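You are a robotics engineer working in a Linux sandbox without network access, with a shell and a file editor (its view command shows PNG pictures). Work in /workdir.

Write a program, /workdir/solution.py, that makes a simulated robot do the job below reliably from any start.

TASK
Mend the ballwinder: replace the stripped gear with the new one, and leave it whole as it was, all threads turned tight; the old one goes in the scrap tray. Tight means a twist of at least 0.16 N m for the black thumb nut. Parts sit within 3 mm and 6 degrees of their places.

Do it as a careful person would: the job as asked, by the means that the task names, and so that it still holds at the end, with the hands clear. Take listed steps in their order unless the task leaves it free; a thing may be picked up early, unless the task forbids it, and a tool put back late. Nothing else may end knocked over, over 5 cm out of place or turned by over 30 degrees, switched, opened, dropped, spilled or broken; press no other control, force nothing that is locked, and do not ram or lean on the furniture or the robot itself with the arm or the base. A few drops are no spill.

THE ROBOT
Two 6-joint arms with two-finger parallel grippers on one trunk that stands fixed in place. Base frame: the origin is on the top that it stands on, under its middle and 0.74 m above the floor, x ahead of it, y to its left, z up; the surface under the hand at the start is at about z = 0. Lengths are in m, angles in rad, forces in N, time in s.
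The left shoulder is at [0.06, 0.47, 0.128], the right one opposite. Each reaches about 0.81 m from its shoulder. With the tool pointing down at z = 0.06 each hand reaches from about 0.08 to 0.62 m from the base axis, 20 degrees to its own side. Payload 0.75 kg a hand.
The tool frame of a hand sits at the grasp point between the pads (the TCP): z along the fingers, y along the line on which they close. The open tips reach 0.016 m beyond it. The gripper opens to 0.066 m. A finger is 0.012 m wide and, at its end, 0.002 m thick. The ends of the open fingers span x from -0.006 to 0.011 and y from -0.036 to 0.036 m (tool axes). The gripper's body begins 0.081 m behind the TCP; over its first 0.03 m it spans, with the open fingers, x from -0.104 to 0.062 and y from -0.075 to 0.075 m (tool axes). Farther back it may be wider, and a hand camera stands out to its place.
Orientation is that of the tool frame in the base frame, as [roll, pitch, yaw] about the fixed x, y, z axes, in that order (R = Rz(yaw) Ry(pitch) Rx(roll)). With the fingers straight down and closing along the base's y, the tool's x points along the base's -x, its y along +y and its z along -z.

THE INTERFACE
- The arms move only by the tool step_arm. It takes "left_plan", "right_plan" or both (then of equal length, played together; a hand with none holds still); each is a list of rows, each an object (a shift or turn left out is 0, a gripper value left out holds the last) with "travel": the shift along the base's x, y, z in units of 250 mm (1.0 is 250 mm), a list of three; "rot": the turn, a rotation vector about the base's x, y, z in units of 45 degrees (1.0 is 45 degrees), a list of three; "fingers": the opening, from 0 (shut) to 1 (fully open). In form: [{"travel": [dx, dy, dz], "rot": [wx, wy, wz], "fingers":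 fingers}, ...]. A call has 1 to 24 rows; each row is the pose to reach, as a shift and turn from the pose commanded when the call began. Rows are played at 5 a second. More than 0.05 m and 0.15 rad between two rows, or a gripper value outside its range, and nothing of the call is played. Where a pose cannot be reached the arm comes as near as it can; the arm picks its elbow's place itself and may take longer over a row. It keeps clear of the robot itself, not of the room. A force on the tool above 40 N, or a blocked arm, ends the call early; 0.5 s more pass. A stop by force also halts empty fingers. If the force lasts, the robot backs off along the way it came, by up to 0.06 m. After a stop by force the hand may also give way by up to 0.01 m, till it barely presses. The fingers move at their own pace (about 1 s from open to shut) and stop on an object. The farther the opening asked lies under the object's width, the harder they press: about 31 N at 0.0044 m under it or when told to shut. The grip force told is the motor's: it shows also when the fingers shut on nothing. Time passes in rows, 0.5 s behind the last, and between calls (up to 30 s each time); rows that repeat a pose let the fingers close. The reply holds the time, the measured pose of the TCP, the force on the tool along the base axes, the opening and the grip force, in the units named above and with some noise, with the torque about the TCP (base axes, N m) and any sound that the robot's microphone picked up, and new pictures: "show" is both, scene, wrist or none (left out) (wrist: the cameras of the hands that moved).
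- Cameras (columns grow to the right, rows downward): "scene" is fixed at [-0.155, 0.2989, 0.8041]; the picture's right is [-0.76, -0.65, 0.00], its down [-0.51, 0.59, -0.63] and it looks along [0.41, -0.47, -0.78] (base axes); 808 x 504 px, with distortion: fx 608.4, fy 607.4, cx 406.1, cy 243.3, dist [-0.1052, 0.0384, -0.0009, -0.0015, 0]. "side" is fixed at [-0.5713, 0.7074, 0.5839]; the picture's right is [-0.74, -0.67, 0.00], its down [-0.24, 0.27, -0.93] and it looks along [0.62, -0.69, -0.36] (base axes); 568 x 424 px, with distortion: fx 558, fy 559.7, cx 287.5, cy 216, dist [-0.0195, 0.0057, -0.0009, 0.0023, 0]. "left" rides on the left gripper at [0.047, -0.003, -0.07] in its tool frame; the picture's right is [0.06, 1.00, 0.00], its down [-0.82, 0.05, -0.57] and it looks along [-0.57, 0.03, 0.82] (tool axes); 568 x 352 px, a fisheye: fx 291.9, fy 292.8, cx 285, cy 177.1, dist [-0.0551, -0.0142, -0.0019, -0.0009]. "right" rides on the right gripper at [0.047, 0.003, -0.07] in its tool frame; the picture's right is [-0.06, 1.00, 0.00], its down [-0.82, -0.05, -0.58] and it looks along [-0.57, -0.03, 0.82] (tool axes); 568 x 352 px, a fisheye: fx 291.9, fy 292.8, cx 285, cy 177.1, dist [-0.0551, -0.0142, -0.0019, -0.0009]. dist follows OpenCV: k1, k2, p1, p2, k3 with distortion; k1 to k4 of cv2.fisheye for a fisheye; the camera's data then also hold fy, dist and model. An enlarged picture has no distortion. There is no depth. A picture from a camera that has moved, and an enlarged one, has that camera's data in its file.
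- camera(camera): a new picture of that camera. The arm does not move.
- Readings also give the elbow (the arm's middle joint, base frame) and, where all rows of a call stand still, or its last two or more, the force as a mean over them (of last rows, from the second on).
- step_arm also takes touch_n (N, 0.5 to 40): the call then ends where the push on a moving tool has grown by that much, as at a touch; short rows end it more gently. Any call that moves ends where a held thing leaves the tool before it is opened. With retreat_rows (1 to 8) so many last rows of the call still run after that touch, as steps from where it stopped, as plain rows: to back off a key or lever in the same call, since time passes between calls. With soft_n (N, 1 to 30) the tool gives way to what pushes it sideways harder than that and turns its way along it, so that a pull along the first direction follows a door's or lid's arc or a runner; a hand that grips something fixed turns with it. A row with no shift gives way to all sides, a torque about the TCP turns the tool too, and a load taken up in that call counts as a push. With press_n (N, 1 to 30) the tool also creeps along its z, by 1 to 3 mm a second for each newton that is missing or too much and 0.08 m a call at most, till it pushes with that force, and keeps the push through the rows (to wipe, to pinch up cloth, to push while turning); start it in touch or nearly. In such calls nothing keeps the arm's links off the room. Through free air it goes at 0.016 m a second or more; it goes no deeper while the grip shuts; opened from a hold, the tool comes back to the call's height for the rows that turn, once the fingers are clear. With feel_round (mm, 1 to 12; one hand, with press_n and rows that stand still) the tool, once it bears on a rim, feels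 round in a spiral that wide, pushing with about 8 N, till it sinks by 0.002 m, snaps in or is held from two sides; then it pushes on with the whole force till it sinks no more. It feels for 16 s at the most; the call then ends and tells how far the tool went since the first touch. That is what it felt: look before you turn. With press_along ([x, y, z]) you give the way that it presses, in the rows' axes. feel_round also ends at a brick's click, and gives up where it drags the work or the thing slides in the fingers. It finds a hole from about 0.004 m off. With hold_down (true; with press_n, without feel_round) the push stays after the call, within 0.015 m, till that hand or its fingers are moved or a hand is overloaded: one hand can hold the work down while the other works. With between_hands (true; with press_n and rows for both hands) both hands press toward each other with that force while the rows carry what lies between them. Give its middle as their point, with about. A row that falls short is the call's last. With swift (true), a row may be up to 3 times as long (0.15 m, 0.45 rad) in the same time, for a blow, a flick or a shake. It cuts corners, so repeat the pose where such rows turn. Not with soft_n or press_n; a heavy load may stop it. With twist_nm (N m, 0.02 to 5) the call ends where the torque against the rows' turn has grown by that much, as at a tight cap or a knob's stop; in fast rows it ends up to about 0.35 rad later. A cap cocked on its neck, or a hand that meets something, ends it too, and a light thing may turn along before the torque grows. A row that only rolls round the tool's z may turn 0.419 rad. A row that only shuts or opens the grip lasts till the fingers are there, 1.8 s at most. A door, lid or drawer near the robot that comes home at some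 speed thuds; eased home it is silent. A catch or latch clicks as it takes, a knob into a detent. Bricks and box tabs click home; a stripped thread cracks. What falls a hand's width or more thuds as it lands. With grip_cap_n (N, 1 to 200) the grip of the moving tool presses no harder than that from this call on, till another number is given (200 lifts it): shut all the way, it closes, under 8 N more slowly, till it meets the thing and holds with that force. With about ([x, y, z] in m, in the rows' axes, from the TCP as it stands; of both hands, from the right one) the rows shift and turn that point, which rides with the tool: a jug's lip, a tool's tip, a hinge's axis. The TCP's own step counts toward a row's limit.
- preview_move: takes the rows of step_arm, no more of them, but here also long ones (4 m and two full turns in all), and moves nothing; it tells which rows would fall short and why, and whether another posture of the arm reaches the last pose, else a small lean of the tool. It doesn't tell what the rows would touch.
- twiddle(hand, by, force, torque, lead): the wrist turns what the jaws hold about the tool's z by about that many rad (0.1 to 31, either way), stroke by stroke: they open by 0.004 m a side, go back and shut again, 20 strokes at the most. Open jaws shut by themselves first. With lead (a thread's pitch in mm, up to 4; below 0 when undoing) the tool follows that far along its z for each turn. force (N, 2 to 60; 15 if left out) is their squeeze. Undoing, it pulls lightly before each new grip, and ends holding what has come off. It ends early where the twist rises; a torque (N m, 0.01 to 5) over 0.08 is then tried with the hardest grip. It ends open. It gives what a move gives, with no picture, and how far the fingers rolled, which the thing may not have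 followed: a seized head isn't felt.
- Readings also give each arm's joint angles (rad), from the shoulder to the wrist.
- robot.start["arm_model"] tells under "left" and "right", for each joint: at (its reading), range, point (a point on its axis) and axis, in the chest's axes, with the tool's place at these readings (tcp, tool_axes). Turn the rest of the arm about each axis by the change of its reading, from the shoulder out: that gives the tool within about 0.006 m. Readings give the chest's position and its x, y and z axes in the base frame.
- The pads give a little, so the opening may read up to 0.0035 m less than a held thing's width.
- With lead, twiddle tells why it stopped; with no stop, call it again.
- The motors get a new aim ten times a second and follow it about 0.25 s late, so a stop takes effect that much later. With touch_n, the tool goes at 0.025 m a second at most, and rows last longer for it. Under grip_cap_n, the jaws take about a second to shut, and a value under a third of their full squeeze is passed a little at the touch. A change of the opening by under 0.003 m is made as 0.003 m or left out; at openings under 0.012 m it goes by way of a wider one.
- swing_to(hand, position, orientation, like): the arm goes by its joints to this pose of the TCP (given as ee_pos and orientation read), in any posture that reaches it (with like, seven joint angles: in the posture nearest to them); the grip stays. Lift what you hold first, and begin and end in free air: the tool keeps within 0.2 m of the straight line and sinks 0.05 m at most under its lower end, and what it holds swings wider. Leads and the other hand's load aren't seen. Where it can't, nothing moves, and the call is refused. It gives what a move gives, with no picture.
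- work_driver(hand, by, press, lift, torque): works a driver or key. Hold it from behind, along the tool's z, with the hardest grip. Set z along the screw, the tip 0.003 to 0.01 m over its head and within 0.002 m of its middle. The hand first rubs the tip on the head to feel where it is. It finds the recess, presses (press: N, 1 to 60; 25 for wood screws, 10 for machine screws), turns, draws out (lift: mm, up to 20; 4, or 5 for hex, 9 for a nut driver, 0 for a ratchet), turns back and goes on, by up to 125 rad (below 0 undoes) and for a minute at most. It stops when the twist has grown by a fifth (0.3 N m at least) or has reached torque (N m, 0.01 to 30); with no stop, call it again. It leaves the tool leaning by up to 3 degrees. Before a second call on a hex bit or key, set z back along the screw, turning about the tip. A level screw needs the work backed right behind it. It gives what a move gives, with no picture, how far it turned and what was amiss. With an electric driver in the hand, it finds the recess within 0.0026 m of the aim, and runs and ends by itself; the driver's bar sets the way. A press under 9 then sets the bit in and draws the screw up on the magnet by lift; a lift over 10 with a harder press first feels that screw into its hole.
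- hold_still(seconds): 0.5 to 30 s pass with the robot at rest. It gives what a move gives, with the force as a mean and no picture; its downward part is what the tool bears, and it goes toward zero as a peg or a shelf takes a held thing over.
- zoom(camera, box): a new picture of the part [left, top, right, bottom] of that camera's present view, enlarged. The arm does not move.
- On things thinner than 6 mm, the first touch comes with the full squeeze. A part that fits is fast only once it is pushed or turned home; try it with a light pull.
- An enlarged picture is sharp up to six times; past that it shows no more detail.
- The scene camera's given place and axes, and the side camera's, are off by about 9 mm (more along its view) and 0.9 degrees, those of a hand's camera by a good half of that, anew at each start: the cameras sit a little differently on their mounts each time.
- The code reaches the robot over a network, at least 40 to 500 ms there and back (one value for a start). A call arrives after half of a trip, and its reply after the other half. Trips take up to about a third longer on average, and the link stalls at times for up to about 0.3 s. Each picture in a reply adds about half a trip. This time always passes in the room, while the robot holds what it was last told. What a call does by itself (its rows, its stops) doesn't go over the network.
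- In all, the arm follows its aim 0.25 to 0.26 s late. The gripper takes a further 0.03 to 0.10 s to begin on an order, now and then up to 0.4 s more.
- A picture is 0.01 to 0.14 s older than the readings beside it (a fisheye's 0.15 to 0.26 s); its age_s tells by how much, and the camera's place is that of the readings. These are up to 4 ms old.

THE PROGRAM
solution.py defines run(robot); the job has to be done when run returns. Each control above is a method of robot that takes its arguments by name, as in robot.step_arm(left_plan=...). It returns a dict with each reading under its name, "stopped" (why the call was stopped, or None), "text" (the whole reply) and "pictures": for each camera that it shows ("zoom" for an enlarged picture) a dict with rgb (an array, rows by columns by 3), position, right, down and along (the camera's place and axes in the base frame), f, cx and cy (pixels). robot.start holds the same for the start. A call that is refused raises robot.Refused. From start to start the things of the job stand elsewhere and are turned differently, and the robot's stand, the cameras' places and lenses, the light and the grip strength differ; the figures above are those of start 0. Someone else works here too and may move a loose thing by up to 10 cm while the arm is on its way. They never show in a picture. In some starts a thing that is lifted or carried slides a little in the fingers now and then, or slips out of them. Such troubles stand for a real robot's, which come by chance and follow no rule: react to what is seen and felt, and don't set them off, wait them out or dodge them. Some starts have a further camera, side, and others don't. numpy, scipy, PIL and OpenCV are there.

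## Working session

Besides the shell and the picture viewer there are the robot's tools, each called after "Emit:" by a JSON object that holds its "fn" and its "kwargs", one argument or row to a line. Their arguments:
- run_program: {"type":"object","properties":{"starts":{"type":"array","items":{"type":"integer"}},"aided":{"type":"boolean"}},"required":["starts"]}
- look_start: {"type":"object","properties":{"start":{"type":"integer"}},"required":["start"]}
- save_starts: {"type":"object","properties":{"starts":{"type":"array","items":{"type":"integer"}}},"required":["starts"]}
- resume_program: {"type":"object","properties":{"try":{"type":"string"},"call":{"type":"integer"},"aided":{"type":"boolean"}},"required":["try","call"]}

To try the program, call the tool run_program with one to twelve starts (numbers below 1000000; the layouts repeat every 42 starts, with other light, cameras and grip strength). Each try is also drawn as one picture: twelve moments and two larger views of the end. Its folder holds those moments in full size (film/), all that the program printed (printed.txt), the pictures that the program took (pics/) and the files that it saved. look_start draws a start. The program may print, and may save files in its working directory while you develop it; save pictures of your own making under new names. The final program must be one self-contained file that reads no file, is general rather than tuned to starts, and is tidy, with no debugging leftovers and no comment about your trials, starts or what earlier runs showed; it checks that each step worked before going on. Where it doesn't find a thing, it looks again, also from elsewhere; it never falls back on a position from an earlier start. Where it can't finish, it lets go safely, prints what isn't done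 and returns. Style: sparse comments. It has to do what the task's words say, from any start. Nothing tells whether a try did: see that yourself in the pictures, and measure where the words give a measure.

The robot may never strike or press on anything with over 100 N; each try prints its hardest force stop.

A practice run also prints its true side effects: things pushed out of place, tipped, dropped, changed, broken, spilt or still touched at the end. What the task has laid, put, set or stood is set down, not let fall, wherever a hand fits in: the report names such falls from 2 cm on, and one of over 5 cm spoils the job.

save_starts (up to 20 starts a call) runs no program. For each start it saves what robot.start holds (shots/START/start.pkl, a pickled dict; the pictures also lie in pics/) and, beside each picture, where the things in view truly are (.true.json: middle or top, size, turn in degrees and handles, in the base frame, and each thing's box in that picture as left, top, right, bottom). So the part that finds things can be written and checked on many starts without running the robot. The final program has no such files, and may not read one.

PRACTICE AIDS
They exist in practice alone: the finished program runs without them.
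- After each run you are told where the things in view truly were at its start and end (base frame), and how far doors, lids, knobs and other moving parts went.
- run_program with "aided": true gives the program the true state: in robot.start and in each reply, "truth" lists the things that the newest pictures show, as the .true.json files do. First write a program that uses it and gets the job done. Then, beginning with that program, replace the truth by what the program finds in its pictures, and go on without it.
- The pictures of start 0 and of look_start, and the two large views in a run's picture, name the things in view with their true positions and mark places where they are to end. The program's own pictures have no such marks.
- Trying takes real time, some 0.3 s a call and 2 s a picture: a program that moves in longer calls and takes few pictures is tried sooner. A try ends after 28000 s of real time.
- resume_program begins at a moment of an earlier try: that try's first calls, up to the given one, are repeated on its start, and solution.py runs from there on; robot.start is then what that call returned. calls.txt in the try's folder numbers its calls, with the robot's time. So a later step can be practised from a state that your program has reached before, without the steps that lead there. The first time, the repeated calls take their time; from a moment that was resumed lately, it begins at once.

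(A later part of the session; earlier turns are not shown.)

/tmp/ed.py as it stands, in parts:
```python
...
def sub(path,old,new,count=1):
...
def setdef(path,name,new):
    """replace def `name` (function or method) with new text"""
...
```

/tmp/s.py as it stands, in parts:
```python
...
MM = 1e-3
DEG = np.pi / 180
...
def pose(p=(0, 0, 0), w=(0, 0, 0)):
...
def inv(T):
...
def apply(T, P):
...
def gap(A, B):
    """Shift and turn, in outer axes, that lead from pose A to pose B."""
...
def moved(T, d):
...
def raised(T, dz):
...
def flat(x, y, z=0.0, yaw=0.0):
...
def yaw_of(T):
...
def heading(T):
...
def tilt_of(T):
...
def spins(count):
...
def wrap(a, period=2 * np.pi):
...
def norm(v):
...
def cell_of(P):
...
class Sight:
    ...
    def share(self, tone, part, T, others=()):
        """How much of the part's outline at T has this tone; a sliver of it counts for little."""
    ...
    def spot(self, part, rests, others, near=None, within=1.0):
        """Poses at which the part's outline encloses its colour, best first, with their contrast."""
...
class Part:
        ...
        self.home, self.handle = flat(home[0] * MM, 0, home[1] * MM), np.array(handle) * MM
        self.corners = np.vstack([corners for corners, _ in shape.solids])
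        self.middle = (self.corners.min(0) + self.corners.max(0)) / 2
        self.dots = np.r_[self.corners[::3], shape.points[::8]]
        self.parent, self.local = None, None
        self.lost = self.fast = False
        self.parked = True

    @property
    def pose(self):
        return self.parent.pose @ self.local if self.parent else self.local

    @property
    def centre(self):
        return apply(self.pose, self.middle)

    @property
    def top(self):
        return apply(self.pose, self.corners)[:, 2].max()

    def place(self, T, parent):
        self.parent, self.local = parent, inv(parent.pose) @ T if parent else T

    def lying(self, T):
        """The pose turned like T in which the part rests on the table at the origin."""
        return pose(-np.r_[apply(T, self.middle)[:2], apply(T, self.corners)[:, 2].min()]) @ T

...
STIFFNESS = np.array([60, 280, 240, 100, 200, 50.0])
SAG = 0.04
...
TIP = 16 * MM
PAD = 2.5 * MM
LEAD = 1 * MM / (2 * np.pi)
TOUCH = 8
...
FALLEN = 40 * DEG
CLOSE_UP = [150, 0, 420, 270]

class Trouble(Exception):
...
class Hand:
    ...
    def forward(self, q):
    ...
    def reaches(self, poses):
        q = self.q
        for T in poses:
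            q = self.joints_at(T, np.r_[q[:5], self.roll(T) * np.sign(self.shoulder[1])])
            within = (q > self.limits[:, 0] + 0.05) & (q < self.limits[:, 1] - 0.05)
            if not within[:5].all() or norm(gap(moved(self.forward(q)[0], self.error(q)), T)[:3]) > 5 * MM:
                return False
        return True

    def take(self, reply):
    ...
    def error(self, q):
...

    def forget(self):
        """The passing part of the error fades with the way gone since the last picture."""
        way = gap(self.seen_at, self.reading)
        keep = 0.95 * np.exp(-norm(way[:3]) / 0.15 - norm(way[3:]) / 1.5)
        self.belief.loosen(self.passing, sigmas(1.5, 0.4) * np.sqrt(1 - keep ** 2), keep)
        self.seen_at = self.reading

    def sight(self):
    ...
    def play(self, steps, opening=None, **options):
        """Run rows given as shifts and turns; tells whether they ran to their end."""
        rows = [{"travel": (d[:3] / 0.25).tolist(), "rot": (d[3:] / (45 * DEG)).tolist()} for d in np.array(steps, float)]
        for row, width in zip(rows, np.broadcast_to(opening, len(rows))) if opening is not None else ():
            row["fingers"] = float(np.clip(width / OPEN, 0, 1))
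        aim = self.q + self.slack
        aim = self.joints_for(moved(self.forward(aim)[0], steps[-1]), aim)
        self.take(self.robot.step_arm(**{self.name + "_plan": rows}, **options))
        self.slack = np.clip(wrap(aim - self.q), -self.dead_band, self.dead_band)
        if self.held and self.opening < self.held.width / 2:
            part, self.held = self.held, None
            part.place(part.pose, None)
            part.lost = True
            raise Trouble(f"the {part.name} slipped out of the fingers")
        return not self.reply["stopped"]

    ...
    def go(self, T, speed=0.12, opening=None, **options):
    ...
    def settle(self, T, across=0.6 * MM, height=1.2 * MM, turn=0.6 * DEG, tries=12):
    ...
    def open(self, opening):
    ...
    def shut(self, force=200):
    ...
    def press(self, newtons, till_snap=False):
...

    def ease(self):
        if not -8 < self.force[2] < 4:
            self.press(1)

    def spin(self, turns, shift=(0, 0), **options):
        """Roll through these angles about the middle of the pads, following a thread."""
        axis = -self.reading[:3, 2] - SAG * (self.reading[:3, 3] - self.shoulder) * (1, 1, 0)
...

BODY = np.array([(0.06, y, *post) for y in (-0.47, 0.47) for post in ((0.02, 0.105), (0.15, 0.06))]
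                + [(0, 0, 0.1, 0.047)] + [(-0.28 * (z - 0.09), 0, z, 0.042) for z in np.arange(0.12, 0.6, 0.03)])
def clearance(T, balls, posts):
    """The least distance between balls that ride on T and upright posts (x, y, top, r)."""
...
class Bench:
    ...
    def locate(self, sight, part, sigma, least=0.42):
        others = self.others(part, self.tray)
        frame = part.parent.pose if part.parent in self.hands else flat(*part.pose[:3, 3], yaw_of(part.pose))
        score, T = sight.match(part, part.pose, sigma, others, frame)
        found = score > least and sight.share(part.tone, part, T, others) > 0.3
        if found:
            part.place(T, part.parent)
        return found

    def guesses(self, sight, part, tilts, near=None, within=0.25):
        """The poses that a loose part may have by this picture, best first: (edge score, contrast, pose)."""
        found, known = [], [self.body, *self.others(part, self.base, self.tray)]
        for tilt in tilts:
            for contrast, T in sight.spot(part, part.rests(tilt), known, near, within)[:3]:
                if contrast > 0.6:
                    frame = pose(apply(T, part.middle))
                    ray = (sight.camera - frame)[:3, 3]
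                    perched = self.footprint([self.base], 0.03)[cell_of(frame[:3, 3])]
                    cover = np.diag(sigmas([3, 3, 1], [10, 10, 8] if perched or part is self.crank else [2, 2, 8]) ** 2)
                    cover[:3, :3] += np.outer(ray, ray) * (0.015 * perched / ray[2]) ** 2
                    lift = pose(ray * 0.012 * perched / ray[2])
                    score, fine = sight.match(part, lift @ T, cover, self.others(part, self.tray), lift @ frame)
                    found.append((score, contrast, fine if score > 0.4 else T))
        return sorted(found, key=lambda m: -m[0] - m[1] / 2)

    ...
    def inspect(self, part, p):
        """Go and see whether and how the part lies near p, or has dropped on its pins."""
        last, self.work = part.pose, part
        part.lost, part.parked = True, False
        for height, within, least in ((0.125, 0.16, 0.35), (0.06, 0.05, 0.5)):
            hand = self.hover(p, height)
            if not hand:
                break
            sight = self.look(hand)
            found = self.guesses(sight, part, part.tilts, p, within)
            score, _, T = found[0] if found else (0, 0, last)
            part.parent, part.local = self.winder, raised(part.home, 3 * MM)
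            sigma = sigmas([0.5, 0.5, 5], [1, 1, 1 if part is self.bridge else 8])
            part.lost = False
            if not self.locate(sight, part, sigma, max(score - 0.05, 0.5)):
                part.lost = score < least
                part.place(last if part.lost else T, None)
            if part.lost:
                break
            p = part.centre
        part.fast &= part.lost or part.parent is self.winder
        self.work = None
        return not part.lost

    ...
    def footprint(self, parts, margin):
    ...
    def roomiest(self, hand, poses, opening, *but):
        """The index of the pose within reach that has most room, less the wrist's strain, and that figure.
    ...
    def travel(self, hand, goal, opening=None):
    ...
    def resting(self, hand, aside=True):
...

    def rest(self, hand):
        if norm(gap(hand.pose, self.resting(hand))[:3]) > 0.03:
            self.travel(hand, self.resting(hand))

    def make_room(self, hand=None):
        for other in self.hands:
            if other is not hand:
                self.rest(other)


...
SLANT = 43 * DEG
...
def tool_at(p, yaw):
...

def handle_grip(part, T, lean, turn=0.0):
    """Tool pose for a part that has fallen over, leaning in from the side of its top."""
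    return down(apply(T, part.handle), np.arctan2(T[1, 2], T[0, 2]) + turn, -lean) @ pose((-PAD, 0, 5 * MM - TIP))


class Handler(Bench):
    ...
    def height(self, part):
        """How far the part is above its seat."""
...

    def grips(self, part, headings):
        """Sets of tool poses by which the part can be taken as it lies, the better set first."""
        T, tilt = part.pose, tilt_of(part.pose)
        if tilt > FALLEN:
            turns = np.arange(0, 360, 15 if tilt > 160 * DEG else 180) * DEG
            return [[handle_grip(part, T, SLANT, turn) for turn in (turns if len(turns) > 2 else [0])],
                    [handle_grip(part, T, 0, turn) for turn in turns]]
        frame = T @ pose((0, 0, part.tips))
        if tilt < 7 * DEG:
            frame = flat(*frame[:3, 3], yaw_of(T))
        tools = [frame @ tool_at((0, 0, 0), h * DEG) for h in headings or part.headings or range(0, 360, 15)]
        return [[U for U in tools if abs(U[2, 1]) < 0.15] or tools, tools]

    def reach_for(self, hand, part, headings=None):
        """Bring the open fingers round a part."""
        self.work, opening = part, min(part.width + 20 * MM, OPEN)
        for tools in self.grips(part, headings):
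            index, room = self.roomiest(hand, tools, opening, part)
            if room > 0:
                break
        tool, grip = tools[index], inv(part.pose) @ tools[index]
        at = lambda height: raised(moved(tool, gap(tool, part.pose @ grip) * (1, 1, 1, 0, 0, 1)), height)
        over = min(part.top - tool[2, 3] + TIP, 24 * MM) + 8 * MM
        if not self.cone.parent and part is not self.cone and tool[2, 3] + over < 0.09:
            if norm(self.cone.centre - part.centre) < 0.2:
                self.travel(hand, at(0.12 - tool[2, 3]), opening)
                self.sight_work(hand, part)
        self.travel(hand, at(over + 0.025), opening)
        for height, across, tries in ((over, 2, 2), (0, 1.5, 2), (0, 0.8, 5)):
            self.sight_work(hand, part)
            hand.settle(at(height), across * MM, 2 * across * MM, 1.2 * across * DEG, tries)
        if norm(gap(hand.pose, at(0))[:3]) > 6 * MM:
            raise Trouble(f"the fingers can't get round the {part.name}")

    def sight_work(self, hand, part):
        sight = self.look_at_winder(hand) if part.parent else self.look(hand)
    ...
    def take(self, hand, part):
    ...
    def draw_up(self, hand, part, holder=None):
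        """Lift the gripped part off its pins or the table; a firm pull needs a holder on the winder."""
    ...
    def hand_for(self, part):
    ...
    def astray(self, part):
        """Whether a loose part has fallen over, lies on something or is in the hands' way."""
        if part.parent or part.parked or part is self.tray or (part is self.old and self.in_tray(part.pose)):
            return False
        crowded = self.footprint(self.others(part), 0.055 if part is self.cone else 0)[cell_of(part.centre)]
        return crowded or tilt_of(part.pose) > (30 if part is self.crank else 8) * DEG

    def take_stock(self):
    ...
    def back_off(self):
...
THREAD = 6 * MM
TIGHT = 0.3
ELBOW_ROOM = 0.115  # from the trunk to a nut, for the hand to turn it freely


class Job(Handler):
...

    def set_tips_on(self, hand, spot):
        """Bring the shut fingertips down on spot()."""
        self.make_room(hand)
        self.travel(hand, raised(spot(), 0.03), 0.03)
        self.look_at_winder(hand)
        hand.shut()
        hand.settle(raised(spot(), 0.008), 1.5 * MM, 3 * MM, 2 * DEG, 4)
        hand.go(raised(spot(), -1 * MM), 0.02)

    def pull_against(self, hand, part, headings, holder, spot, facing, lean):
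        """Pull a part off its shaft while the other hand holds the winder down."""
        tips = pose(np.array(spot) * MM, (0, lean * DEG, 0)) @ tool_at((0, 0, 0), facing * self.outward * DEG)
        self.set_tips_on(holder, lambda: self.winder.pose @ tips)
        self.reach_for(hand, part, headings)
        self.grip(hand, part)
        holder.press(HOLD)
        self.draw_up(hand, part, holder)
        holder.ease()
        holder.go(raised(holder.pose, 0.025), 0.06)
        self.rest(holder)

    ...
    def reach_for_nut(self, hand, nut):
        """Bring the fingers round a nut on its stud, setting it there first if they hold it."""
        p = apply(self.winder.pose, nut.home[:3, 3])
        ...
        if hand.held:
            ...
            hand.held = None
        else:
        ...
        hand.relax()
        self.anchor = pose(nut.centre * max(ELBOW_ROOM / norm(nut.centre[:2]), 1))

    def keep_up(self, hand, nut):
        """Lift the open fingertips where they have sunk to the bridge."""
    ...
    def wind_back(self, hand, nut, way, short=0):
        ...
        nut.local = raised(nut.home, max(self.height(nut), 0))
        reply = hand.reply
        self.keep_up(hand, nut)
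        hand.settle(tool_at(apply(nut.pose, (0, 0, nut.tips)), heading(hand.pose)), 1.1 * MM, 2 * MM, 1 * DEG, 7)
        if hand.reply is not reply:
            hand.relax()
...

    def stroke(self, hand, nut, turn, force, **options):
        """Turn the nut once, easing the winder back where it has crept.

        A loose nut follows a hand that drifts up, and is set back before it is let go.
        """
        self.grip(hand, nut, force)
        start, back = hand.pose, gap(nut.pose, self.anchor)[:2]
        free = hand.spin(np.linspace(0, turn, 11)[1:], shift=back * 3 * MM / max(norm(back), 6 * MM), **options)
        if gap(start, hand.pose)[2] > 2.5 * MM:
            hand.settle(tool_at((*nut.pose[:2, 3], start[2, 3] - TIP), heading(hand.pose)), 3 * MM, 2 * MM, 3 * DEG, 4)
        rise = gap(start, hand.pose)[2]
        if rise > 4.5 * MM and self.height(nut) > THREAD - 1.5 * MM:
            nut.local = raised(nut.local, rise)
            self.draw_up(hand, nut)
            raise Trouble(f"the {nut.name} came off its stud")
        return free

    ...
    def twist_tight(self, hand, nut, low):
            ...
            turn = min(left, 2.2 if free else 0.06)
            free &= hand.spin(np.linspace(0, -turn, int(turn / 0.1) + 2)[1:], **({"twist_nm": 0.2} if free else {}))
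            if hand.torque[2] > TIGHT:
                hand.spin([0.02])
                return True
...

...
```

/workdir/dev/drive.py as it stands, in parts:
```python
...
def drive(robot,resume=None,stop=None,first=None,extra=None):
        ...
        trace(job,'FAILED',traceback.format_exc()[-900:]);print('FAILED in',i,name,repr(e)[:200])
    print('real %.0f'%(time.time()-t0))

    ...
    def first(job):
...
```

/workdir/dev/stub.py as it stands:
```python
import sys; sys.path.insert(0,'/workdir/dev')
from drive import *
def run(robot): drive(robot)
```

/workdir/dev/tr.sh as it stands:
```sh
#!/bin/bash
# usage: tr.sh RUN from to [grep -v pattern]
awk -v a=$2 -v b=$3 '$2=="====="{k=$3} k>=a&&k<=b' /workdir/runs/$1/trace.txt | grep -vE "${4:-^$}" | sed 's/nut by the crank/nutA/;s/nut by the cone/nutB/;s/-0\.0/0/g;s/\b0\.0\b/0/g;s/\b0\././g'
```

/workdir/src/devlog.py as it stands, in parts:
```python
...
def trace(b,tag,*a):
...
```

View /workdir/dev/a.png

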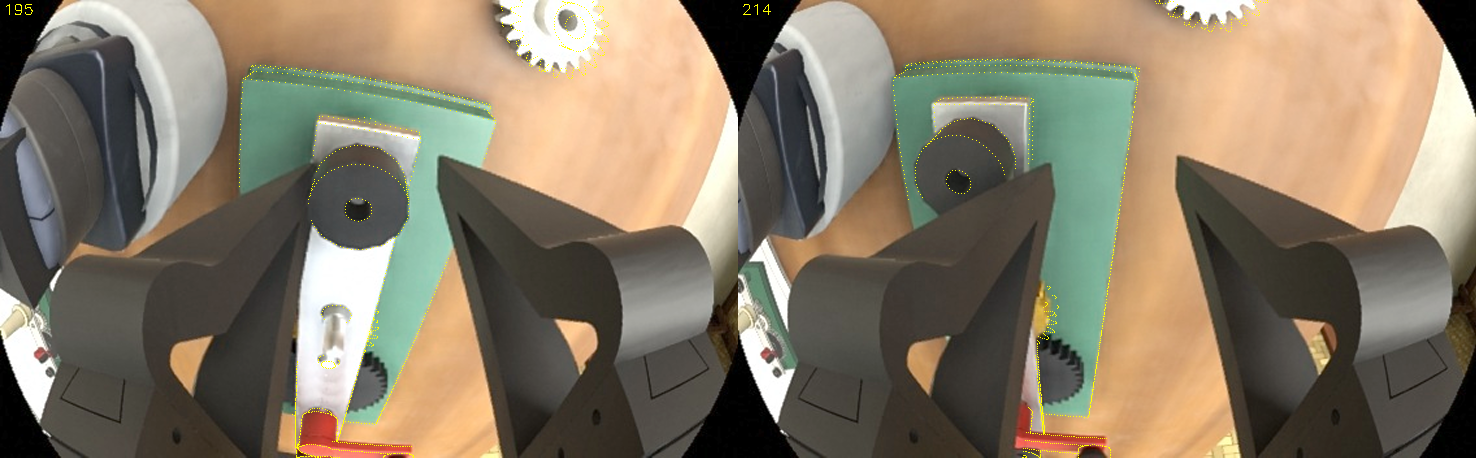

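```bash
cd /workdir && dev/tr.sh 042_start0 1 1 'sink|look|hand up|wood' | sed -n '/DROP/,$p' | cut -c1-165 | awk '/route/&&/260.0\] roll/{next}1' | head -12; echo ...;  dev/tr.sh 042_start0 1 1 'sink|look|hand up|wood' | cut -c1-190 | tail -42 | head -32
```

```text
77 DROP cone [103.4 58.6 89.3]
78 SETBACK the cone slipped out of the fingers
83 route right [175.2 -110.4 125.0] roll 0 lack 0 z [260.5 125.0]
88 spot cone [168.8 57.7 -59.5 -34.5 -121.6 -91.9] tilt 101 .72 .45 true-est [101.6 -23 -1.6] tilt 100
88 spot cone [171.3 60.8 -60.0 -29.3 -120.6 -90.0] tilt 100 .72 .43 true-est [104.5 -22 -1.6] tilt 100
88 spot cone [171.8 76.3 -61.7 -6.2 -117.4 -77.9] tilt 100 .66 .35 true-est [114.5 -7.1 -.1] tilt 100
88 locate cone [.1 0 -3.0 0 .5 0] .23 .48 False true-est [62 199.5 -74] tilt 100
90 route left [317.6 68.0 111.7] roll .5 lack 0 z [267.0 111.7]
95 locate cone [0 0 0 0 0 0] .00 .00 False true-est [62 200 -77] tilt 100
98 route right [296.4 -105.2 145.2] roll 0 lack 0 z [262.4 145.2]
103 spot cone [113.8 29.1 -61.6 109.9 9.3 56.5] tilt 100 1.21 .59 true-est [-1.8 -3.6 -.3] tilt 100
103 spot cone [113.8 29.1 -61.6 109.9 9.3 56.5] tilt 100 1.21 .58 true-est [-1.8 -3.6 -.3] tilt 100
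...
563 spot cone [-1.9 -1.6 -.8 1.0 0 -.2] tilt 100 1.41 .55 true-est [-2.6 -.6 -1.2] tilt 100
563 spot cone [-2.4 -1.2 1.6 -.5 1.1 -.8] tilt 102 1.02 .58 true-est [-2.6 -.2 -2.2] tilt 100
563 locate cone [0 0 0 0 0 0] .00 .00 False true-est [115 84 -78] tilt 100
563 route right [206.3 -137.9 81.3] roll 0 lack 0 z [125.5 121.3]
568 spot cone [1.1 -.2 -.2 .4 -.2 .7] tilt 101 1.40 .57 true-est [-2.6 -.8 -2.3] tilt 100
568 spot cone [1.1 -.2 -.2 .4 -.2 .7] tilt 101 1.36 .57 true-est [-2.6 -.8 -2.3] tilt 100
568 spot cone [1.1 -.2 -.2 .5 -.1 .6] tilt 101 1.04 .58 true-est [-2.6 -.8 -2.3] tilt 100
568 locate cone [0 0 0 0 0 0] .00 .00 False true-est [115 84 -78] tilt 100
568 route right [227.8 -96.2 83.3] roll -.1 lack 0 z [118.7 118.7]
573 locate cone [-.5 1.1 -4.1 3.2 -1.9 -.1] .45 .98 True true-est [-1 -.6 -1.1] tilt 100
578 locate cone [-.3 -.1 -.7 .1 -.1 -.1] .49 .98 True true-est [-1.1 -.4 -.4] tilt 100
583 locate cone [1.4 1.0 .7 -1.8 1.1 .1] .55 .97 True true-est [-.2 -1.9 .5] tilt 100
586 hand round r tip [153.0 87.1 12.5] ax [-20.6 -33.5] roll -.1 F [5.6 9.1 -2.8] Tz .02 op 45.8
587 hand shut r tip [153.4 86.9 12.0] ax [-20.7 -33.4] roll -.1 F [5.7 10.0 .4] Tz .00 op 27.5
591 locate cone [.2 -.4 .2 0 .2 .3] .54 .93 True true-est [.8 -1.8 .9] tilt 100
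591 place cone [248.0 -112.0] 150 43
591 route right [245.0 -117.1 100.2] roll 0 lack 0 z [81.2 100.2]
592 !! step_arm right hand out of reach, approached as far as the arm can: row 14 (row 14: the arm can't take that pose from this posture; short by .001 m and .052 rad)
593 !! step_arm right hand out of reach, approached as far as the arm can: row 1 (row 1: the arm can't take that pose from this posture; short by .008 m and .087 rad)
596 locate cone [0 .1 .3 -2.2 1.4 -.7] .47 .95 True true-est [.9 -3.4 -3.2] tilt 9
597 !! step_arm right hand out of reach, approached as far as the arm can: row 1 (row 1: the arm can't take that pose from this posture; short by .006 m and .035 rad)
609 locate cone [.6 -3.2 -2.6 -.8 0 0] .60 .95 True true-est [-1.6 -2.6 -2.8] tilt 0
610 route right [198.4 -147.1 125.0] roll -.6 lack 0 z [138.8 138.8]
611 !! step_arm right hand out of reach, approached as far as the arm can: row 3 (row 3: the arm can't take that pose from this posture; short by .007 m and .14 rad)
611 SETBACK the right arm was stopped on its way
613 route right [210.0 -380.0 260.0] roll .2 lack 0 z [191.3 260.0]
614 !! step_arm right hand out of reach, approached as far as the arm can: row 6 (row 6: joint 4 at its end (1 is at the shoulder); short by .026 m and .14 rad)
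614 SETBACK the right arm was stopped on its way
614 route right [210.0 -380.0 260.0] roll .2 lack 0 z [227.9 260.0]
615 !! step_arm right hand out of reach, approached as far as the arm can: row 2 (row 2: joint 4 at its end (1 is at the shoulder); short by .023 m and .122 rad)
615 SETBACK the right arm was stopped on its way
615 route right [210.0 -380.0 260.0] roll .2 lack 0 z [233.2 260.0]
```

```bash
cd /workdir && for a in "17 1" "27 3" "22 8" "9 11" "24 9"; do set -- $a; echo == $a; dev/tr.sh 042_start$1 $2 $2 'sink|look|hand up|wood' | grep -B9 -m1 "can't get round" | cut -c1-200 | uniq -f1 -w60; done
```

```text
== 17 1
539 spot cone [-.7 1.6 .5 .1 .1 0] tilt 100 1.26 .57 true-est [-.9 -1.6 -.2] tilt 100
539 spot cone [-.7 1.6 .5 .2 -.1 -.1] tilt 100 1.07 .57 true-est [-.9 -1.6 -.2] tilt 100
539 locate cone [0 0 0 0 0 0] .00 .00 False true-est [78 144 -77] tilt 100
539 route right [287.3 -74.3 87.1] roll 1.0 lack 0 z [129.4 129.4]
545 locate cone [2.6 -3.5 1.0 -.3 -.2 .1] .36 .95 False true-est [-4.3 -5 -1.5] tilt 100
545 locate cone [1.7 -1.9 1.3 -2.1 -1.2 .3] .54 .95 True true-est [-2.9 -4.3 -3.3] tilt 100
550 locate cone [1.0 -.6 -1.0 1.6 .9 -.3] .46 .95 True true-est [-3.3 -5.3 -1] tilt 100
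554 locate cone [10.8 6.0 -.5 -.5 -.1 -4.5] .55 .88 True true-est [-2.9 -5 -1.9] tilt 100
555 hand round r tip [120.0 159.1 22.7] ax [.7 1.2] roll 1.0 F [-5.6 -9.1 20.3] Tz .10 op 46.4
555 SETBACK the fingers can't get round the cone
== 27 3
349 !! step_arm left hand out of reach, approached as far as the arm can: row 1 (row 1: the arm would meet the robot's body; short by .005 m and 0 rad)
353 locate crank [-.1 0 .3 .1 .1 0] .67 .53 True true-est [-.4 3.1 -1.4] tilt 90
354 !! step_arm left hand out of reach, approached as far as the arm can: row 1 (row 1: the arm would meet the robot's body; short by .006 m and 0 rad)
358 hand round l tip [-25.0 -107.6 59.2] ax [-.3 .2] roll 1.2 F [2.4 .9 4.6] Tz .07 op 39.0
358 SETBACK the fingers can't get round the crank
== 22 8
1112 !! step_arm left hand out of reach, approached as far as the arm can: row 1 (row 1: the arm would meet the robot's body; short by .005 m and 0 rad)
1116 locate nutB [0 0 0 -.1 0 -.1] .82 .90 True true-est [-2.1 -9.4 -1.5] tilt 90
1117 !! step_arm left hand out of reach, approached as far as the arm can: row 1 (row 1: the arm would meet the robot's body; short by .005 m and 0 rad)
1121 hand round l tip [240.5 94.2 108.9] ax [-.1 .1] roll .1 F [.6 -1.6 2.7] Tz .03 op 42.8
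1121 SETBACK the fingers can't get round the nutB
== 9 11
1363 locate crank [-.1 -.1 -17.3 .2 -.4 5.2] .04 .00 False true-est [-58.8 76 -39.8] tilt 100
1363 route right [128.4 -135.6 70.1] roll .7 lack 0 z [90.4 90.1]
1368 locate crank [5.1 3.2 -.2 2.5 1.1 3.2] .53 .40 True true-est [-13.1 7.7 14.8] tilt 100
1369 !! step_arm stopped in row 4 (right hand): the force on the tool passed its limit at 56 N (the readings are from after the stop)
1372 locate crank [-.8 -.1 0 1.3 .7 1.0] .54 .33 True true-est [-13.8 7 15.3] tilt 100
1373 !! step_arm stopped in row 4 (right hand): the force on the tool passed its limit at 56 N (the readings are from after the stop)
1376 locate crank [-.4 0 0 .5 .2 .4] .60 .33 True true-est [-14.1 6.6 15.5] tilt 100
1377 !! step_arm stopped in row 4 (right hand): the force on the tool passed its limit at 52 N (the readings are from after the stop)
1377 hand round r tip [-88.8 25.5 44.7] ax [.4 1.8] roll .7 F [1.0 2.5 .6] Tz 01 op 34.7
1377 SETBACK the fingers can't get round the crank
== 24 9
986 !! step_arm right hand out of reach, approached as far as the arm can: row 1 (row 1: the arm would meet the robot's body; short by .006 m and 0 rad)
990 locate nutA [-.1 .1 .4 0 0 0] .97 .94 True true-est [3.3 2.6 -4] tilt 0
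991 !! step_arm right hand out of reach, approached as far as the arm can: row 1 (row 1: the arm would meet the robot's body; short by .005 m and 0 rad)
995 hand round r tip [-343.1 -8.5 81.1] ax [1.6 -1.6] roll -.4 F [-.3 1.0 2.4] Tz 01 op 43.4
995 SETBACK the fingers can't get round the nutA
```

```bash
cd /workdir && grep -B7 -A2 -m1 -i slip runs/019_start0/trace.txt | cut -c1-170; cat runs/032_start21/printed.txt; grep -c . runs/0*/printed.txt | awk -F: '{n++} END{print n}'; grep -h "Setback" runs/0[23]*/printed.txt | sort | uniq -c | sort -rn | head -20; for s in 0 17; do dev/tr.sh 042_start$s 1 1 | grep ' spot cone' | awk '{for(i=1;i<=NF;i++) if($i=="tilt"){print $1,$(i+2),$(i+3),$(i+5),$(i+6);break}}' | uniq -w3 | tr '\n' ';' ; echo; done
```

```text
Setback: the left arm was stopped on its way.
Setback: the left arm was stopped on its way.
Setback: the crank slipped out of the fingers.
The ballwinder is mended and the stripped gear is in the scrap tray.
90
     20 Setback: the cone isn't where it was.
     12 Setback: the right arm was stopped on its way.
     12 Setback: the left arm was stopped on its way.
      5 Setback: there is no room to turn the nut by the cone.
      5 Setback: the right arm can't reach there.
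      4 Setback: the fingers missed the nut by the cone.
      2 Setback: the nut by the crank isn't where it was.
      2 Setback: the nut by the crank is nowhere to be seen.
      2 Setback: the new gear isn't where it was.
      2 Setback: the bridge isn't where it was.
      1 Setback: the nut by the crank won't come off.
      1 Setback: the nut by the cone won't come off.
      1 Setback: the nut by the cone isn't where it was.
      1 Setback: the nut by the cone came off its stud.
      1 Setback: the fingers missed the new gear.
      1 Setback: the crank slipped out of the fingers.
88 .72 .45 [101.6 -23;103 1.21 .59 [-1.8 -3.6;108 1.16 .46 [-2.5 -3.5;114 1.20 .59 [-1.5 -3.7;119 1.15 .48 [-1.9 -3.7;129 1.21 .53 [-1.4 -3.4;134 1.13 .47 [-2.3 -3.7;148 1.22 .54 [-.8 -3.4;153 1.16 .47 [-1.8 -3.9;163 .82 .30 [-100.3 -112.3;177 .72 .12 [-137.1 441.4;187 1.22 .62 [-1.1 -3.5;192 1.12 .47 [-2.1 -3.8;204 .87 .40 [291.5 1.5;209 .72 .25 [295.4 1.1;221 1.21 .57 [-2 -3.8;226 1.13 .49 [-1.8 -3.9;238 .74 .24 [252.7 20.7;250 1.20 .58 [-1.8 -3.9;255 1.11 .48 [-1.8 -3.8;267 .75 .34 [279.3 27;282 .71 .41 [101.1 -23;297 1.12 .57 [-.7 -.4;302 1.12 .44 [-1.8 -3.6;308 1.22 .53 [-1.1 -3.7;313 1.14 .44 [-1.8 -3.8;323 1.27 .51 [-1.5 -3.6;328 1.15 .43 [-1.8 -3.2;342 1.26 .49 [-2 -3.9;347 1.12 .48 [-2.2 -3.6;357 1.36 .42 [-.5 -2.4;362 1.15 .45 [-2.2 -3.5;374 .74 .46 [292.5 1.6;379 .72 .24 [294.6 .4;391 1.17 .56 [-.7 .8;396 1.12 .46 [-2.4 -1.7;408 .88 .30 [249.4 23.4;420 1.14 .58 [-1.1 .1;425 1.12 .45 [-2.2 -2.3;439 1.21 .61 [-1.2 -3.7;444 1.15 .49 [-1.7 -3.4;458 1.21 .52 [-1.2 -3.7;463 1.13 .46 [-1.6 -3.6;475 .74 .35 [278.9 27.5;480 .75 .37 [294.4 1.4;490 .83 .56 [-.5 -1.2;495 .99 .51 [-.8 -2.8;510 1.11 .55 [.3 .8;515 1.22 .54 [.7 0;563 1.40 .58 [-2.6 -.2;568 1.40 .57 [-2.6 -.8;
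92 .76 .17 [133.7 342.3;100 1.40 .49 [-3.1 -2.1;105 1.39 .41 [-3.2 -3.2;113 .84 .19 [189 -48.7;125 .72 .11 [-117.6 387.9;139 1.39 .49 [-2.1 -2.3;144 1.39 .41 [-2.7 -3.1;154 .73 .26 [-174.7 -110.2;164 1.39 .49 [-2.2 -2.5;169 1.39 .43 [-3 -3.1;183 1.39 .50 [-2.2 -2.2;188 1.39 .41 [-2.9 -3.1;202 1.39 .51 [-2.5 -2.2;207 1.39 .41 [-2.8 -3.1;221 1.38 .49 [-3 -2.2;226 1.38 .42 [-3 -3.1;236 .68 .33 [-173.2 -106.4;250 1.38 .50 [-2.7 -2.1;255 1.39 .40 [-3.1 -3.2;265 1.39 .48 [-2.5 -2.2;270 1.38 .42 [-2.9 -3.2;280 .66 .33 [-101.6 -66.8;288 1.39 .50 [-3.1 -2.2;293 1.38 .40 [-3.2 -3.3;301 .84 .21 [190.4 -46.9;311 .82 .18 [189.2 -49.4;323 1.39 .49 [-2.8 -2.3;328 1.38 .42 [-3.1 -3.3;338 1.37 .60 [-1.5 -.6;343 1.32 .44 [-1.8 -.2;353 1.38 .49 [-1.9 -1.8;358 1.31 .44 [-1.5 -0;372 1.36 .49 [-2.8 -1.8;377 1.38 .41 [-2.9 -3.3;389 .81 .19 [190.5 -49.4;401 1.37 .51 [-3.2 -2.2;406 1.37 .50 [-1.4 -2;416 1.37 .48 [-2.4 -2.3;421 1.38 .42 [-2.9 -3.2;433 .76 .36 [190.9 -46;438 .71 .24 [188.2 -46.7;450 1.38 .50 [-2.6 -2.2;455 1.38 .45 [-2.9 -3.4;465 .85 .57 [1.7 2.8;472 1.31 .49 [-2.9 -3;480 1.37 .59 [-.5 -1.5;485 1.38 .40 [-1.4 -3.4;493 .84 .17 [189.5 -46.7;505 .68 .15 [-115.6 389.2;519 1.37 .50 [-3.1 -2.2;524 1.37 .40 [-1.7 -2.6;534 1.37 .50 [-2.4 -2.3;539 1.34 .56 [-.9 -1.6;578 .98 .52 [-2.7 -1.1;583 .82 .50 [-2.6 -.7;677 1.27 .56 [-1.7 2.3;682 1.28 .42 [-3.3 .3;690 1.28 .58 [-2.3 -.9;695 1.25 .43 [-3.6 0;701 1.29 .50 [-2.1 -2.2;706 1.26 .48 [-1.9 -1.1;716 1.25 .62 [-2.3 .1;721 1.30 .38 [-2.7 -1;731 1.27 .53 [-1.2 -1.7;736 1.25 .44 [-1.6 -1.8;746 1.29 .50 [-1.9 -2;751 1.26 .55 [-2.4 1.5;grep: runs/019_start0/trace.txt: No such file or directory
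```

```bash
cd /workdir && python3 - <<'EOF'
import sys; sys.path.insert(0,'dev')
from ed import *
# ---- hand
sub(D,"            if not within[:5].all() or norm(gap(moved(self.forward(q)[0], self.error(q)), T)[:3]) > 5 * MM:\n",
"            short = norm(gap(moved(self.forward(q)[0], self.error(q)), T)[:3])\n            if not within[:5].all() or short > 5 * MM or q[4] < 0.25:  # a straight wrist may flip over\n")
sub(D,'''    def forget(self):''','''    @property
    def spring(self):
        """How far the hand would spring if nothing held it."""
        J = self.forward(self.q)[1]
        return -J @ (J.T @ np.r_[self.force, self.torque] / STIFFNESS)

    @property
    def blocked(self):
        return self.force[2] > TOUCH or norm(self.spring[:2]) > 16 * MM

    def forget(self):''')
sub(D,'''        self.slack = np.clip(wrap(aim - self.q), -self.dead_band, self.dead_band)
''','''        self.slack = np.clip(wrap(aim - self.q), -self.dead_band, self.dead_band)
        SPRING.append((self.robot.n, sys._getframe(1).f_code.co_name, self.spring))  # DEV
''')
sub(D,"CLOSE_UP = ","SPRING = []; import sys  # DEV\nCLOSE_UP = ")
setdef(D,'settle','''    def settle(self, T, across=0.6 * MM, height=1.2 * MM, turn=0.6 * DEG, tries=12, **options):
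        for _ in range(tries):
            miss = gap(self.pose, T)
            if norm(miss[:2]) < across and abs(miss[2]) < height and norm(miss[3:]) < turn:
                break
            aim = T if norm(miss[:3]) > 3 * MM else moved(self.pose, 0.7 * miss)
            if not self.go(aim, 0.05, **options) or self.blocked:
                break

    def swing(self, T):
        self.take(self.robot.swing_to(hand=self.name, position=T[:3, 3].tolist(),
                                      orientation=Rotation.from_matrix(T[:3, :3]).as_euler("xyz").tolist(),
                                      like=self.robot.start[f"{self.name}_joint angles"]))
''')
setdef(D,'ease','''    def ease(self):
        if norm(self.spring[:2]) > 9 * MM:
            self.play([self.spring * (-0.7, -0.7, 0, 0, 0, 0)])
        if not -8 < self.force[2] < 4:
            self.press(1)
''')
# ---- bench
sub(E,"((0.02, 0.105), (0.15, 0.06))","((0.02, 0.105), (0.28, 0.06))")
sub(E,'''        found = score > least and sight.share(part.tone, part, T, others) > 0.3
        trace(self, "locate", part, T, "%.2f %.2f" % (score, sight.share(part.tone, part, T, others)), found)  # DEV
''','''        share = sight.share(part.tone, part, T, others)
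        found = score + 0.1 * (share > 0.85 and not part.parent) > least and share > 0.3 and not part.sunk(T)
        trace(self, "locate", part, T, "%.2f %.2f" % (score, share), found)  # DEV
''')
sub(C,'''    def lying(self, T):''','''    def sunk(self, T):
        return apply(T, self.corners)[:, 2].min() < -9 * MM

    def lying(self, T):''')
sub(E,'''                    found.append((score, contrast, fine if score > 0.4 else T))
''','''                    score *= not part.sunk(fine)
                    found.append((score, contrast, fine if score > 0.35 else T))
''')
sub(E,"((0.125, 0.16, 0.35), (0.06, 0.05, 0.5))","((0.125, 0.16, 0.75), (0.06, 0.05, 0.9))")
sub(E,"score, _, T = found[0] if found else (0, 0, last)","score, contrast, T = found[0] if found else (0, 0, last)")
sub(E,"part.lost = score < least","part.lost = score + contrast / 2 < least")
setdef(E,'rest','''    def rest(self, hand):
        try:
            if norm(gap(hand.pose, self.resting(hand))[:3]) > 0.03:
                self.travel(hand, self.resting(hand))
        except Trouble:
            if hand.pose[2, 3] < 0.19:
                raise
            hand.swing(self.resting(hand))
''')
# ---- job
setdef(F,'grips','''    def grips(self, part, headings):
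        """Sets of tool poses by which the part can be taken as it lies, the better sets first."""
        T, tilt = part.pose, tilt_of(part.pose)
        if tilt > FALLEN:
            turns = np.arange(0, 360, 15 if tilt > 160 * DEG else 180) * DEG
            yield [handle_grip(part, T, SLANT, turn) for turn in (turns if len(turns) > 2 else [0])]
            tools = [handle_grip(part, T, 0, turn) for turn in turns]
        else:
            frame = T @ pose((0, 0, part.tips))
            if tilt < 7 * DEG:
                frame = flat(*frame[:3, 3], yaw_of(T))
            tools = [frame @ tool_at((0, 0, 0), h * DEG) for h in headings or part.headings or range(0, 360, 15)]
            yield [U for U in tools if abs(U[2, 1]) < 0.15] or tools
        yield tools
        for lean in (20 * DEG, 40 * DEG) if not part.parent else ():
            yield [leaning(U, way * lean) for U in tools for way in (-1, 1)]
''')
sub(F,'''def handle_grip(''','''def leaning(T, lean):
    return T @ pose((PAD, 0, TIP), (0, lean, 0)) @ pose((-PAD, 0, -TIP))


def handle_grip(''')
sub(F,'''                break
        tool, grip =''','''                break
        if room < -3 * MM and not part.parent:
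            self.drag(hand, part)
        tool, grip =''')
sub(F,'''            hand.settle(at(height), across * MM, 2 * across * MM, 1.2 * across * DEG, tries)
        trace(self, "hand", hand, "round")  # DEV
        if norm(gap(hand.pose, at(0))[:3]) > 6 * MM:
            raise Trouble(f"the fingers can't get round the {part.name}")
''','''            hand.settle(at(height), across * MM, 2 * across * MM, 1.2 * across * DEG, tries, touch_n=18)
            if hand.blocked and norm(gap(hand.pose, at(height))[:3]) > 6 * MM:
                break
        trace(self, "hand", hand, "round")  # DEV
        if norm(gap(hand.pose, at(0))[:3]) > 6 * MM:
            if self.setbacks > 1 and not self.footprint([self.base], 0)[cell_of(part.centre)]:
                self.back_off()
                self.drag(hand, part)
            part.lost = not part.fast
            raise Trouble(f"the fingers can't get round the {part.name}")

    def set_tips_on(self, hand, spot):
        """Bring the shut fingertips down on spot()."""
        self.make_room(hand)
        self.travel(hand, raised(spot(), 0.03), 0.03)
        (self.look_at_winder if self.footprint([self.base], 0)[cell_of(spot()[:3, 3])] else self.look)(hand)
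        hand.shut()
        hand.settle(raised(spot(), 0.008), 1.5 * MM, 3 * MM, 2 * DEG, 4, touch_n=18)
        hand.go(raised(spot(), -1 * MM), 0.02)

    def drag(self, hand, part):
        """Draw a part that can't be gripped where it lies toward freer table, with the fingertips on top of it."""
        crown = np.r_[apply(part.pose, part.handle)[:2], part.top]
        tools = [leaning(tool_at(crown, yaw * DEG), lean) for yaw in range(0, 360, 30) for lean in (-0.6, 0, 0.6)]
        index, room = self.roomiest(hand, [raised(T, 0.01) for T in tools], 0.03, part)
        if room > 0:
            self.set_tips_on(hand, lambda: tools[index])
            hand.press(9)
            ball, posts = np.array([[*part.centre[:2], -0.1, 0]]), self.posts(hand, part)
            way = max((pose(0.045 * T[:3, 0]) for T in spins(16)), key=lambda T: clearance(T, ball, posts))
            hand.go(way @ hand.pose, 0.03)
        part.lost = True
        raise Trouble(f"there was no room round the {part.name}")
''')
s=open(F).read();i=s.rindex('    def set_tips_on');j=s.index('    def pull_against');open(F,'w').write(s[:i]+s[j:])
sub(F,'''        return crowded or tilt_of(part.pose) > (30 if part is self.crank else 8) * DEG
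''','''        room = self.roomiest(self.hand_for(part), next(self.grips(part, None)), part.width + 20 * MM, part)[1]
        return crowded or room <= 0 or tilt_of(part.pose) > (30 if part is self.crank else 8) * DEG
''')
sub(F,"ELBOW_ROOM = 0.115  # from the trunk to a nut, for the hand to turn it freely\n","")
sub(F,"        self.anchor = pose(nut.centre * max(ELBOW_ROOM / norm(nut.centre[:2]), 1))\n","")
setdef(D,'spin','''    def spin(self, turns, centre=None, **options):
        """Roll through these angles about the centre given or the middle of the pads, following a thread."""
        axis = -self.reading[:3, 2] - SAG * (self.reading[:3, 3] - self.shoulder) * (1, 1, 0)
        about = self.pose[:3, 0] * (PAD if centre is None else apply(inv(self.pose), centre)[0])
        return self.play(np.outer(turns, np.r_[0, 0, LEAD, axis]), about=about.tolist(), swift=True, **options)
''')
setdef(F,'stroke','''    def stroke(self, hand, nut, turn, force, **options):
        """Turn the nut once. A loose nut follows a hand that drifts up, and isn't let go up there."""
        self.grip(hand, nut, force)
        start = hand.pose
        free = hand.spin(np.linspace(0, turn, 11)[1:], nut.centre, **options)
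        trace(self, "drift", f(gap(start, hand.pose)[:3] / MM), "nut", f((apply(hand.pose @ inv(start), nut.centre) - nut.centre) / MM), "spring", f(hand.spring[:3] / MM), "W", f(self.winder.pose[:2, 3] / MM))  # DEV
        for _ in range(3 if self.height(nut) > THREAD - 1 * MM else 0):
            rise = gap(start, hand.pose)[2]
            if rise > 4.5 * MM:
                nut.local = raised(nut.local, rise)
                self.draw_up(hand, nut)
                raise Trouble(f"the {nut.name} came off its stud")
            if rise > 2 * MM and hand.force[2] < 5:
                hand.go(raised(hand.pose, -2 * MM))
        return free
''')
sub(F,'''            free &= hand.spin(np.linspace(0, -turn, int(turn / 0.1) + 2)[1:], **({"twist_nm": 0.2} if free else {}))''',
'''            stop = {"twist_nm": 0.2} if free else {}
            free &= hand.spin(np.linspace(0, -turn, int(turn / 0.1) + 2)[1:], nut.centre, **stop)''')
sub(F,"hand.spin([0.02])","hand.spin([0.02], nut.centre)")
sub(F,'''        reply = hand.reply
        self.keep_up(hand, nut)
        hand.settle(tool_at(apply(nut.pose, (0, 0, nut.tips)), heading(hand.pose)), 1.1 * MM, 2 * MM, 1 * DEG, 7)
''','''        reply, centred = hand.reply, tool_at(apply(nut.pose, (0, 0, nut.tips)), heading(hand.pose))
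        if norm(gap(hand.pose, centred)[:2]) > 12 * MM:
            raise Trouble(f"the fingers have left the {nut.name}")
        self.keep_up(hand, nut)
        hand.settle(centred, 1.1 * MM, 2 * MM, 1 * DEG, 7)
''')
sub('/workdir/dev/drive.py',"    print('real %.0f'","    pickle.dump(SPRING,open('spring.pkl','wb'))\n    print('real %.0f'")
EOF
python3 dev/build.py /tmp/s.py; grep -n "settle(" src/*.py | grep -E "if |= |not " ; cp dev/stub.py solution.py; sed -i 's/drive(robot)/drive(robot,stop=3)/' solution.py
```

```text
unused globals set()
1824 lines; longest 125
```

Emit:
{"fn": "run_program", "kwargs": {
  "starts": [22,35,21,3],
  "aided": true
}}

```text
start 22: the program ran to its end; ended at 360 s after 352 calls; force stops 0; side effects: none; picture: runs/043_start22/film.png
truly, at the start (base frame, m): large drive gear middle [0.11, -0.147, 0.035], turned 90.0 degrees; spindle pinion middle [0.11, -0.059, 0.035], turned 90.0 degrees; new gear middle [0.162, 0.06, 0.01], turned 35.0 degrees; bridge plate middle [0.11, -0.1, 0.042], turned 90.0 degrees; black thumb nut middle [0.11, -0.2, 0.052], turned 90.0 degrees; black thumb nut middle [0.11, 0.0, 0.052], turned 90.0 degrees; ballwinder crank middle [0.131, -0.147, 0.073], turned 90.0 degrees; winding cone middle [0.11, -0.059, 0.094], turned 90.0 degrees; stripped gear middle [0.11, -0.091, 0.028], turned 90.0 degrees; scrap tray top [0.209, 0.235, 0.004], turned 73.0 degrees; ballwinder base middle [0.11, -0.1, 0.029], turned 90.0 degrees; scrap tray middle [0.209, 0.235, 0.013], turned 73.0 degrees
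truly, at the end (base frame, m): large drive gear middle [0.11, -0.146, 0.035], turned 90.0 degrees; spindle pinion middle [0.11, -0.058, 0.035], turned 75.0 degrees; new gear middle [0.162, 0.06, 0.01], turned 35.0 degrees; bridge plate middle [0.11, -0.099, 0.042], turned 90.0 degrees; black thumb nut middle [0.11, -0.199, 0.052], turned 90.0 degrees; black thumb nut middle [0.214, -0.002, 0.008], turned -3.0 degrees; ballwinder crank middle [0.131, -0.146, 0.073], turned 90.0 degrees; winding cone middle [0.086, 0.118, 0.045], turned -47.0 degrees; stripped gear middle [0.11, -0.09, 0.028], turned 90.0 degrees; scrap tray top [0.209, 0.235, 0.004], turned 73.0 degrees; ballwinder base middle [0.11, -0.099, 0.029], turned 90.0 degrees; scrap tray middle [0.209, 0.235, 0.013], turned 73.0 degrees; leaflet middle [-0.193, -0.06, 0.133], turned 94.0 degrees
real 572

start 35: the program ran to its end; ended at 426 s after 427 calls; force stops 0; side effects: none; picture: runs/043_start35/film.png
truly, at the start (base frame, m): large drive gear middle [0.11, -0.147, 0.035], turned 90.0 degrees; spindle pinion middle [0.11, -0.059, 0.035], turned 90.0 degrees; new gear middle [0.249, -0.006, 0.01], turned 31.0 degrees; bridge plate middle [0.11, -0.1, 0.042], turned 90.0 degrees; black thumb nut middle [0.11, -0.2, 0.052], turned 90.0 degrees; black thumb nut middle [0.11, 0.0, 0.052], turned 90.0 degrees; ballwinder crank middle [0.131, -0.147, 0.073], turned 90.0 degrees; winding cone middle [0.11, -0.059, 0.094], turned 90.0 degrees; stripped gear middle [0.11, -0.091, 0.028], turned 90.0 degrees; scrap tray top [0.047, 0.232, 0.004], turned -147.0 degrees; ballwinder base middle [0.11, -0.1, 0.029], turned 90.0 degrees
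truly, at the end (base frame, m): large drive gear middle [0.11, -0.147, 0.035], turned 90.0 degrees; spindle pinion middle [0.11, -0.059, 0.035], turned 75.0 degrees; new gear middle [0.249, -0.006, 0.01], turned 31.0 degrees; bridge plate middle [0.11, -0.1, 0.042], turned 90.0 degrees; black thumb nut middle [0.11, -0.2, 0.052], turned 90.0 degrees; black thumb nut middle [0.201, 0.042, 0.008], turned -73.0 degrees; ballwinder crank middle [0.131, -0.147, 0.073], turned 90.0 degrees; winding cone middle [0.112, 0.096, 0.045], turned -34.0 degrees; stripped gear middle [0.11, -0.091, 0.028], turned 90.0 degrees; scrap tray top [0.047, 0.232, 0.004], turned -147.0 degrees; ballwinder base middle [0.11, -0.1, 0.029], turned 90.0 degrees; scrap tray middle [0.047, 0.232, 0.013], turned -147.0 degrees; leaflet middle [-0.205, -0.034, 0.133], turned 82.0 degrees
Setback: the fingers missed the nut by the cone.
real 609

start 21: the program ran to its end; ended at 362 s after 378 calls; force stops 0; side effects: none; picture: runs/043_start21/film.png
truly, at the start (base frame, m): large drive gear middle [0.11, -0.147, 0.035], turned 90.0 degrees; spindle pinion middle [0.11, -0.059, 0.035], turned 90.0 degrees; new gear middle [0.239, 0.097, 0.01], turned -23.0 degrees; bridge plate middle [0.11, -0.1, 0.042], turned 90.0 degrees; black thumb nut middle [0.11, -0.2, 0.052], turned 90.0 degrees; black thumb nut middle [0.11, 0.0, 0.052], turned 90.0 degrees; ballwinder crank middle [0.131, -0.147, 0.073], turned 90.0 degrees; winding cone middle [0.11, -0.059, 0.094], turned 90.0 degrees; stripped gear middle [0.11, -0.091, 0.028], turned 90.0 degrees; scrap tray top [0.06, 0.256, 0.004], turned 53.0 degrees; ballwinder base middle [0.11, -0.1, 0.029], turned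 90.0 degrees; scrap tray middle [0.06, 0.256, 0.013], turned 53.0 degrees
truly, at the end (base frame, m): large drive gear middle [0.11, -0.147, 0.035], turned 90.0 degrees; spindle pinion middle [0.11, -0.059, 0.035], turned 90.0 degrees; new gear middle [0.239, 0.097, 0.01], turned -23.0 degrees; bridge plate middle [0.11, -0.1, 0.042], turned 90.0 degrees; black thumb nut middle [0.11, -0.2, 0.052], turned 91.0 degrees; black thumb nut middle [0.209, -0.003, 0.008], turned -35.0 degrees; ballwinder crank middle [0.131, -0.147, 0.073], turned 90.0 degrees; winding cone middle [0.114, 0.099, 0.045], turned -30.0 degrees; stripped gear middle [0.11, -0.091, 0.028], turned 90.0 degrees; scrap tray top [0.06, 0.256, 0.004], turned 53.0 degrees; ballwinder base middle [0.11, -0.1, 0.029], turned 90.0 degrees; scrap tray middle [0.06, 0.256, 0.013], turned 53.0 degrees; leaflet middle [-0.211, -0.024, 0.133], turned 107.0 degrees
real 557

start 3: the program ran to its end; ended at 359 s after 284 calls; force stops 0; side effects: none; picture: runs/043_start3/film.png
truly, at the start (base frame, m): large drive gear middle [0.14, 0.097, 0.035], turned -90.0 degrees; spindle pinion middle [0.14, 0.009, 0.035], turned -90.0 degrees; new gear middle [0.034, -0.158, 0.01], turned -20.0 degrees; bridge plate middle [0.14, 0.05, 0.042], turned -90.0 degrees; black thumb nut middle [0.14, 0.15, 0.052], turned -90.0 degrees; black thumb nut middle [0.14, -0.05, 0.052], turned -90.0 degrees; ballwinder crank middle [0.119, 0.097, 0.073], turned -90.0 degrees; winding cone middle [0.14, 0.009, 0.094], turned -90.0 degrees; stripped gear middle [0.14, 0.041, 0.028], turned -90.0 degrees; scrap tray top [0.172, -0.243, 0.004], turned -173.0 degrees; leaflet middle [0.394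, 0.01, 0.133], turned -103.0 degrees; scrap tray middle [0.172, -0.243, 0.013], turned -173.0 degrees; ballwinder base middle [0.14, 0.05, 0.029], turned -90.0 degrees
truly, at the end (base frame, m): large drive gear middle [0.14, 0.096, 0.035], turned -91.0 degrees; spindle pinion middle [0.14, 0.009, 0.035], turned -91.0 degrees; new gear middle [0.034, -0.158, 0.01], turned -20.0 degrees; bridge plate middle [0.14, 0.049, 0.042], turned -90.0 degrees; black thumb nut middle [0.14, 0.149, 0.052], turned -90.0 degrees; black thumb nut middle [0.142, -0.115, 0.008], turned -122.0 degrees; ballwinder crank middle [0.119, 0.096, 0.073], turned -91.0 degrees; winding cone middle [0.018, -0.255, 0.045], turned 62.0 degrees; stripped gear middle [0.14, 0.04, 0.028], turned -90.0 degrees; scrap tray top [0.172, -0.243, 0.004], turned -173.0 degrees; scrap tray middle [0.172, -0.243, 0.013], turned -173.0 degrees; ballwinder base middle [0.14, 0.049, 0.029], turned -90.0 degrees; leaflet middle [0.394, 0.01, 0.133], turned -103.0 degrees
real 511
```

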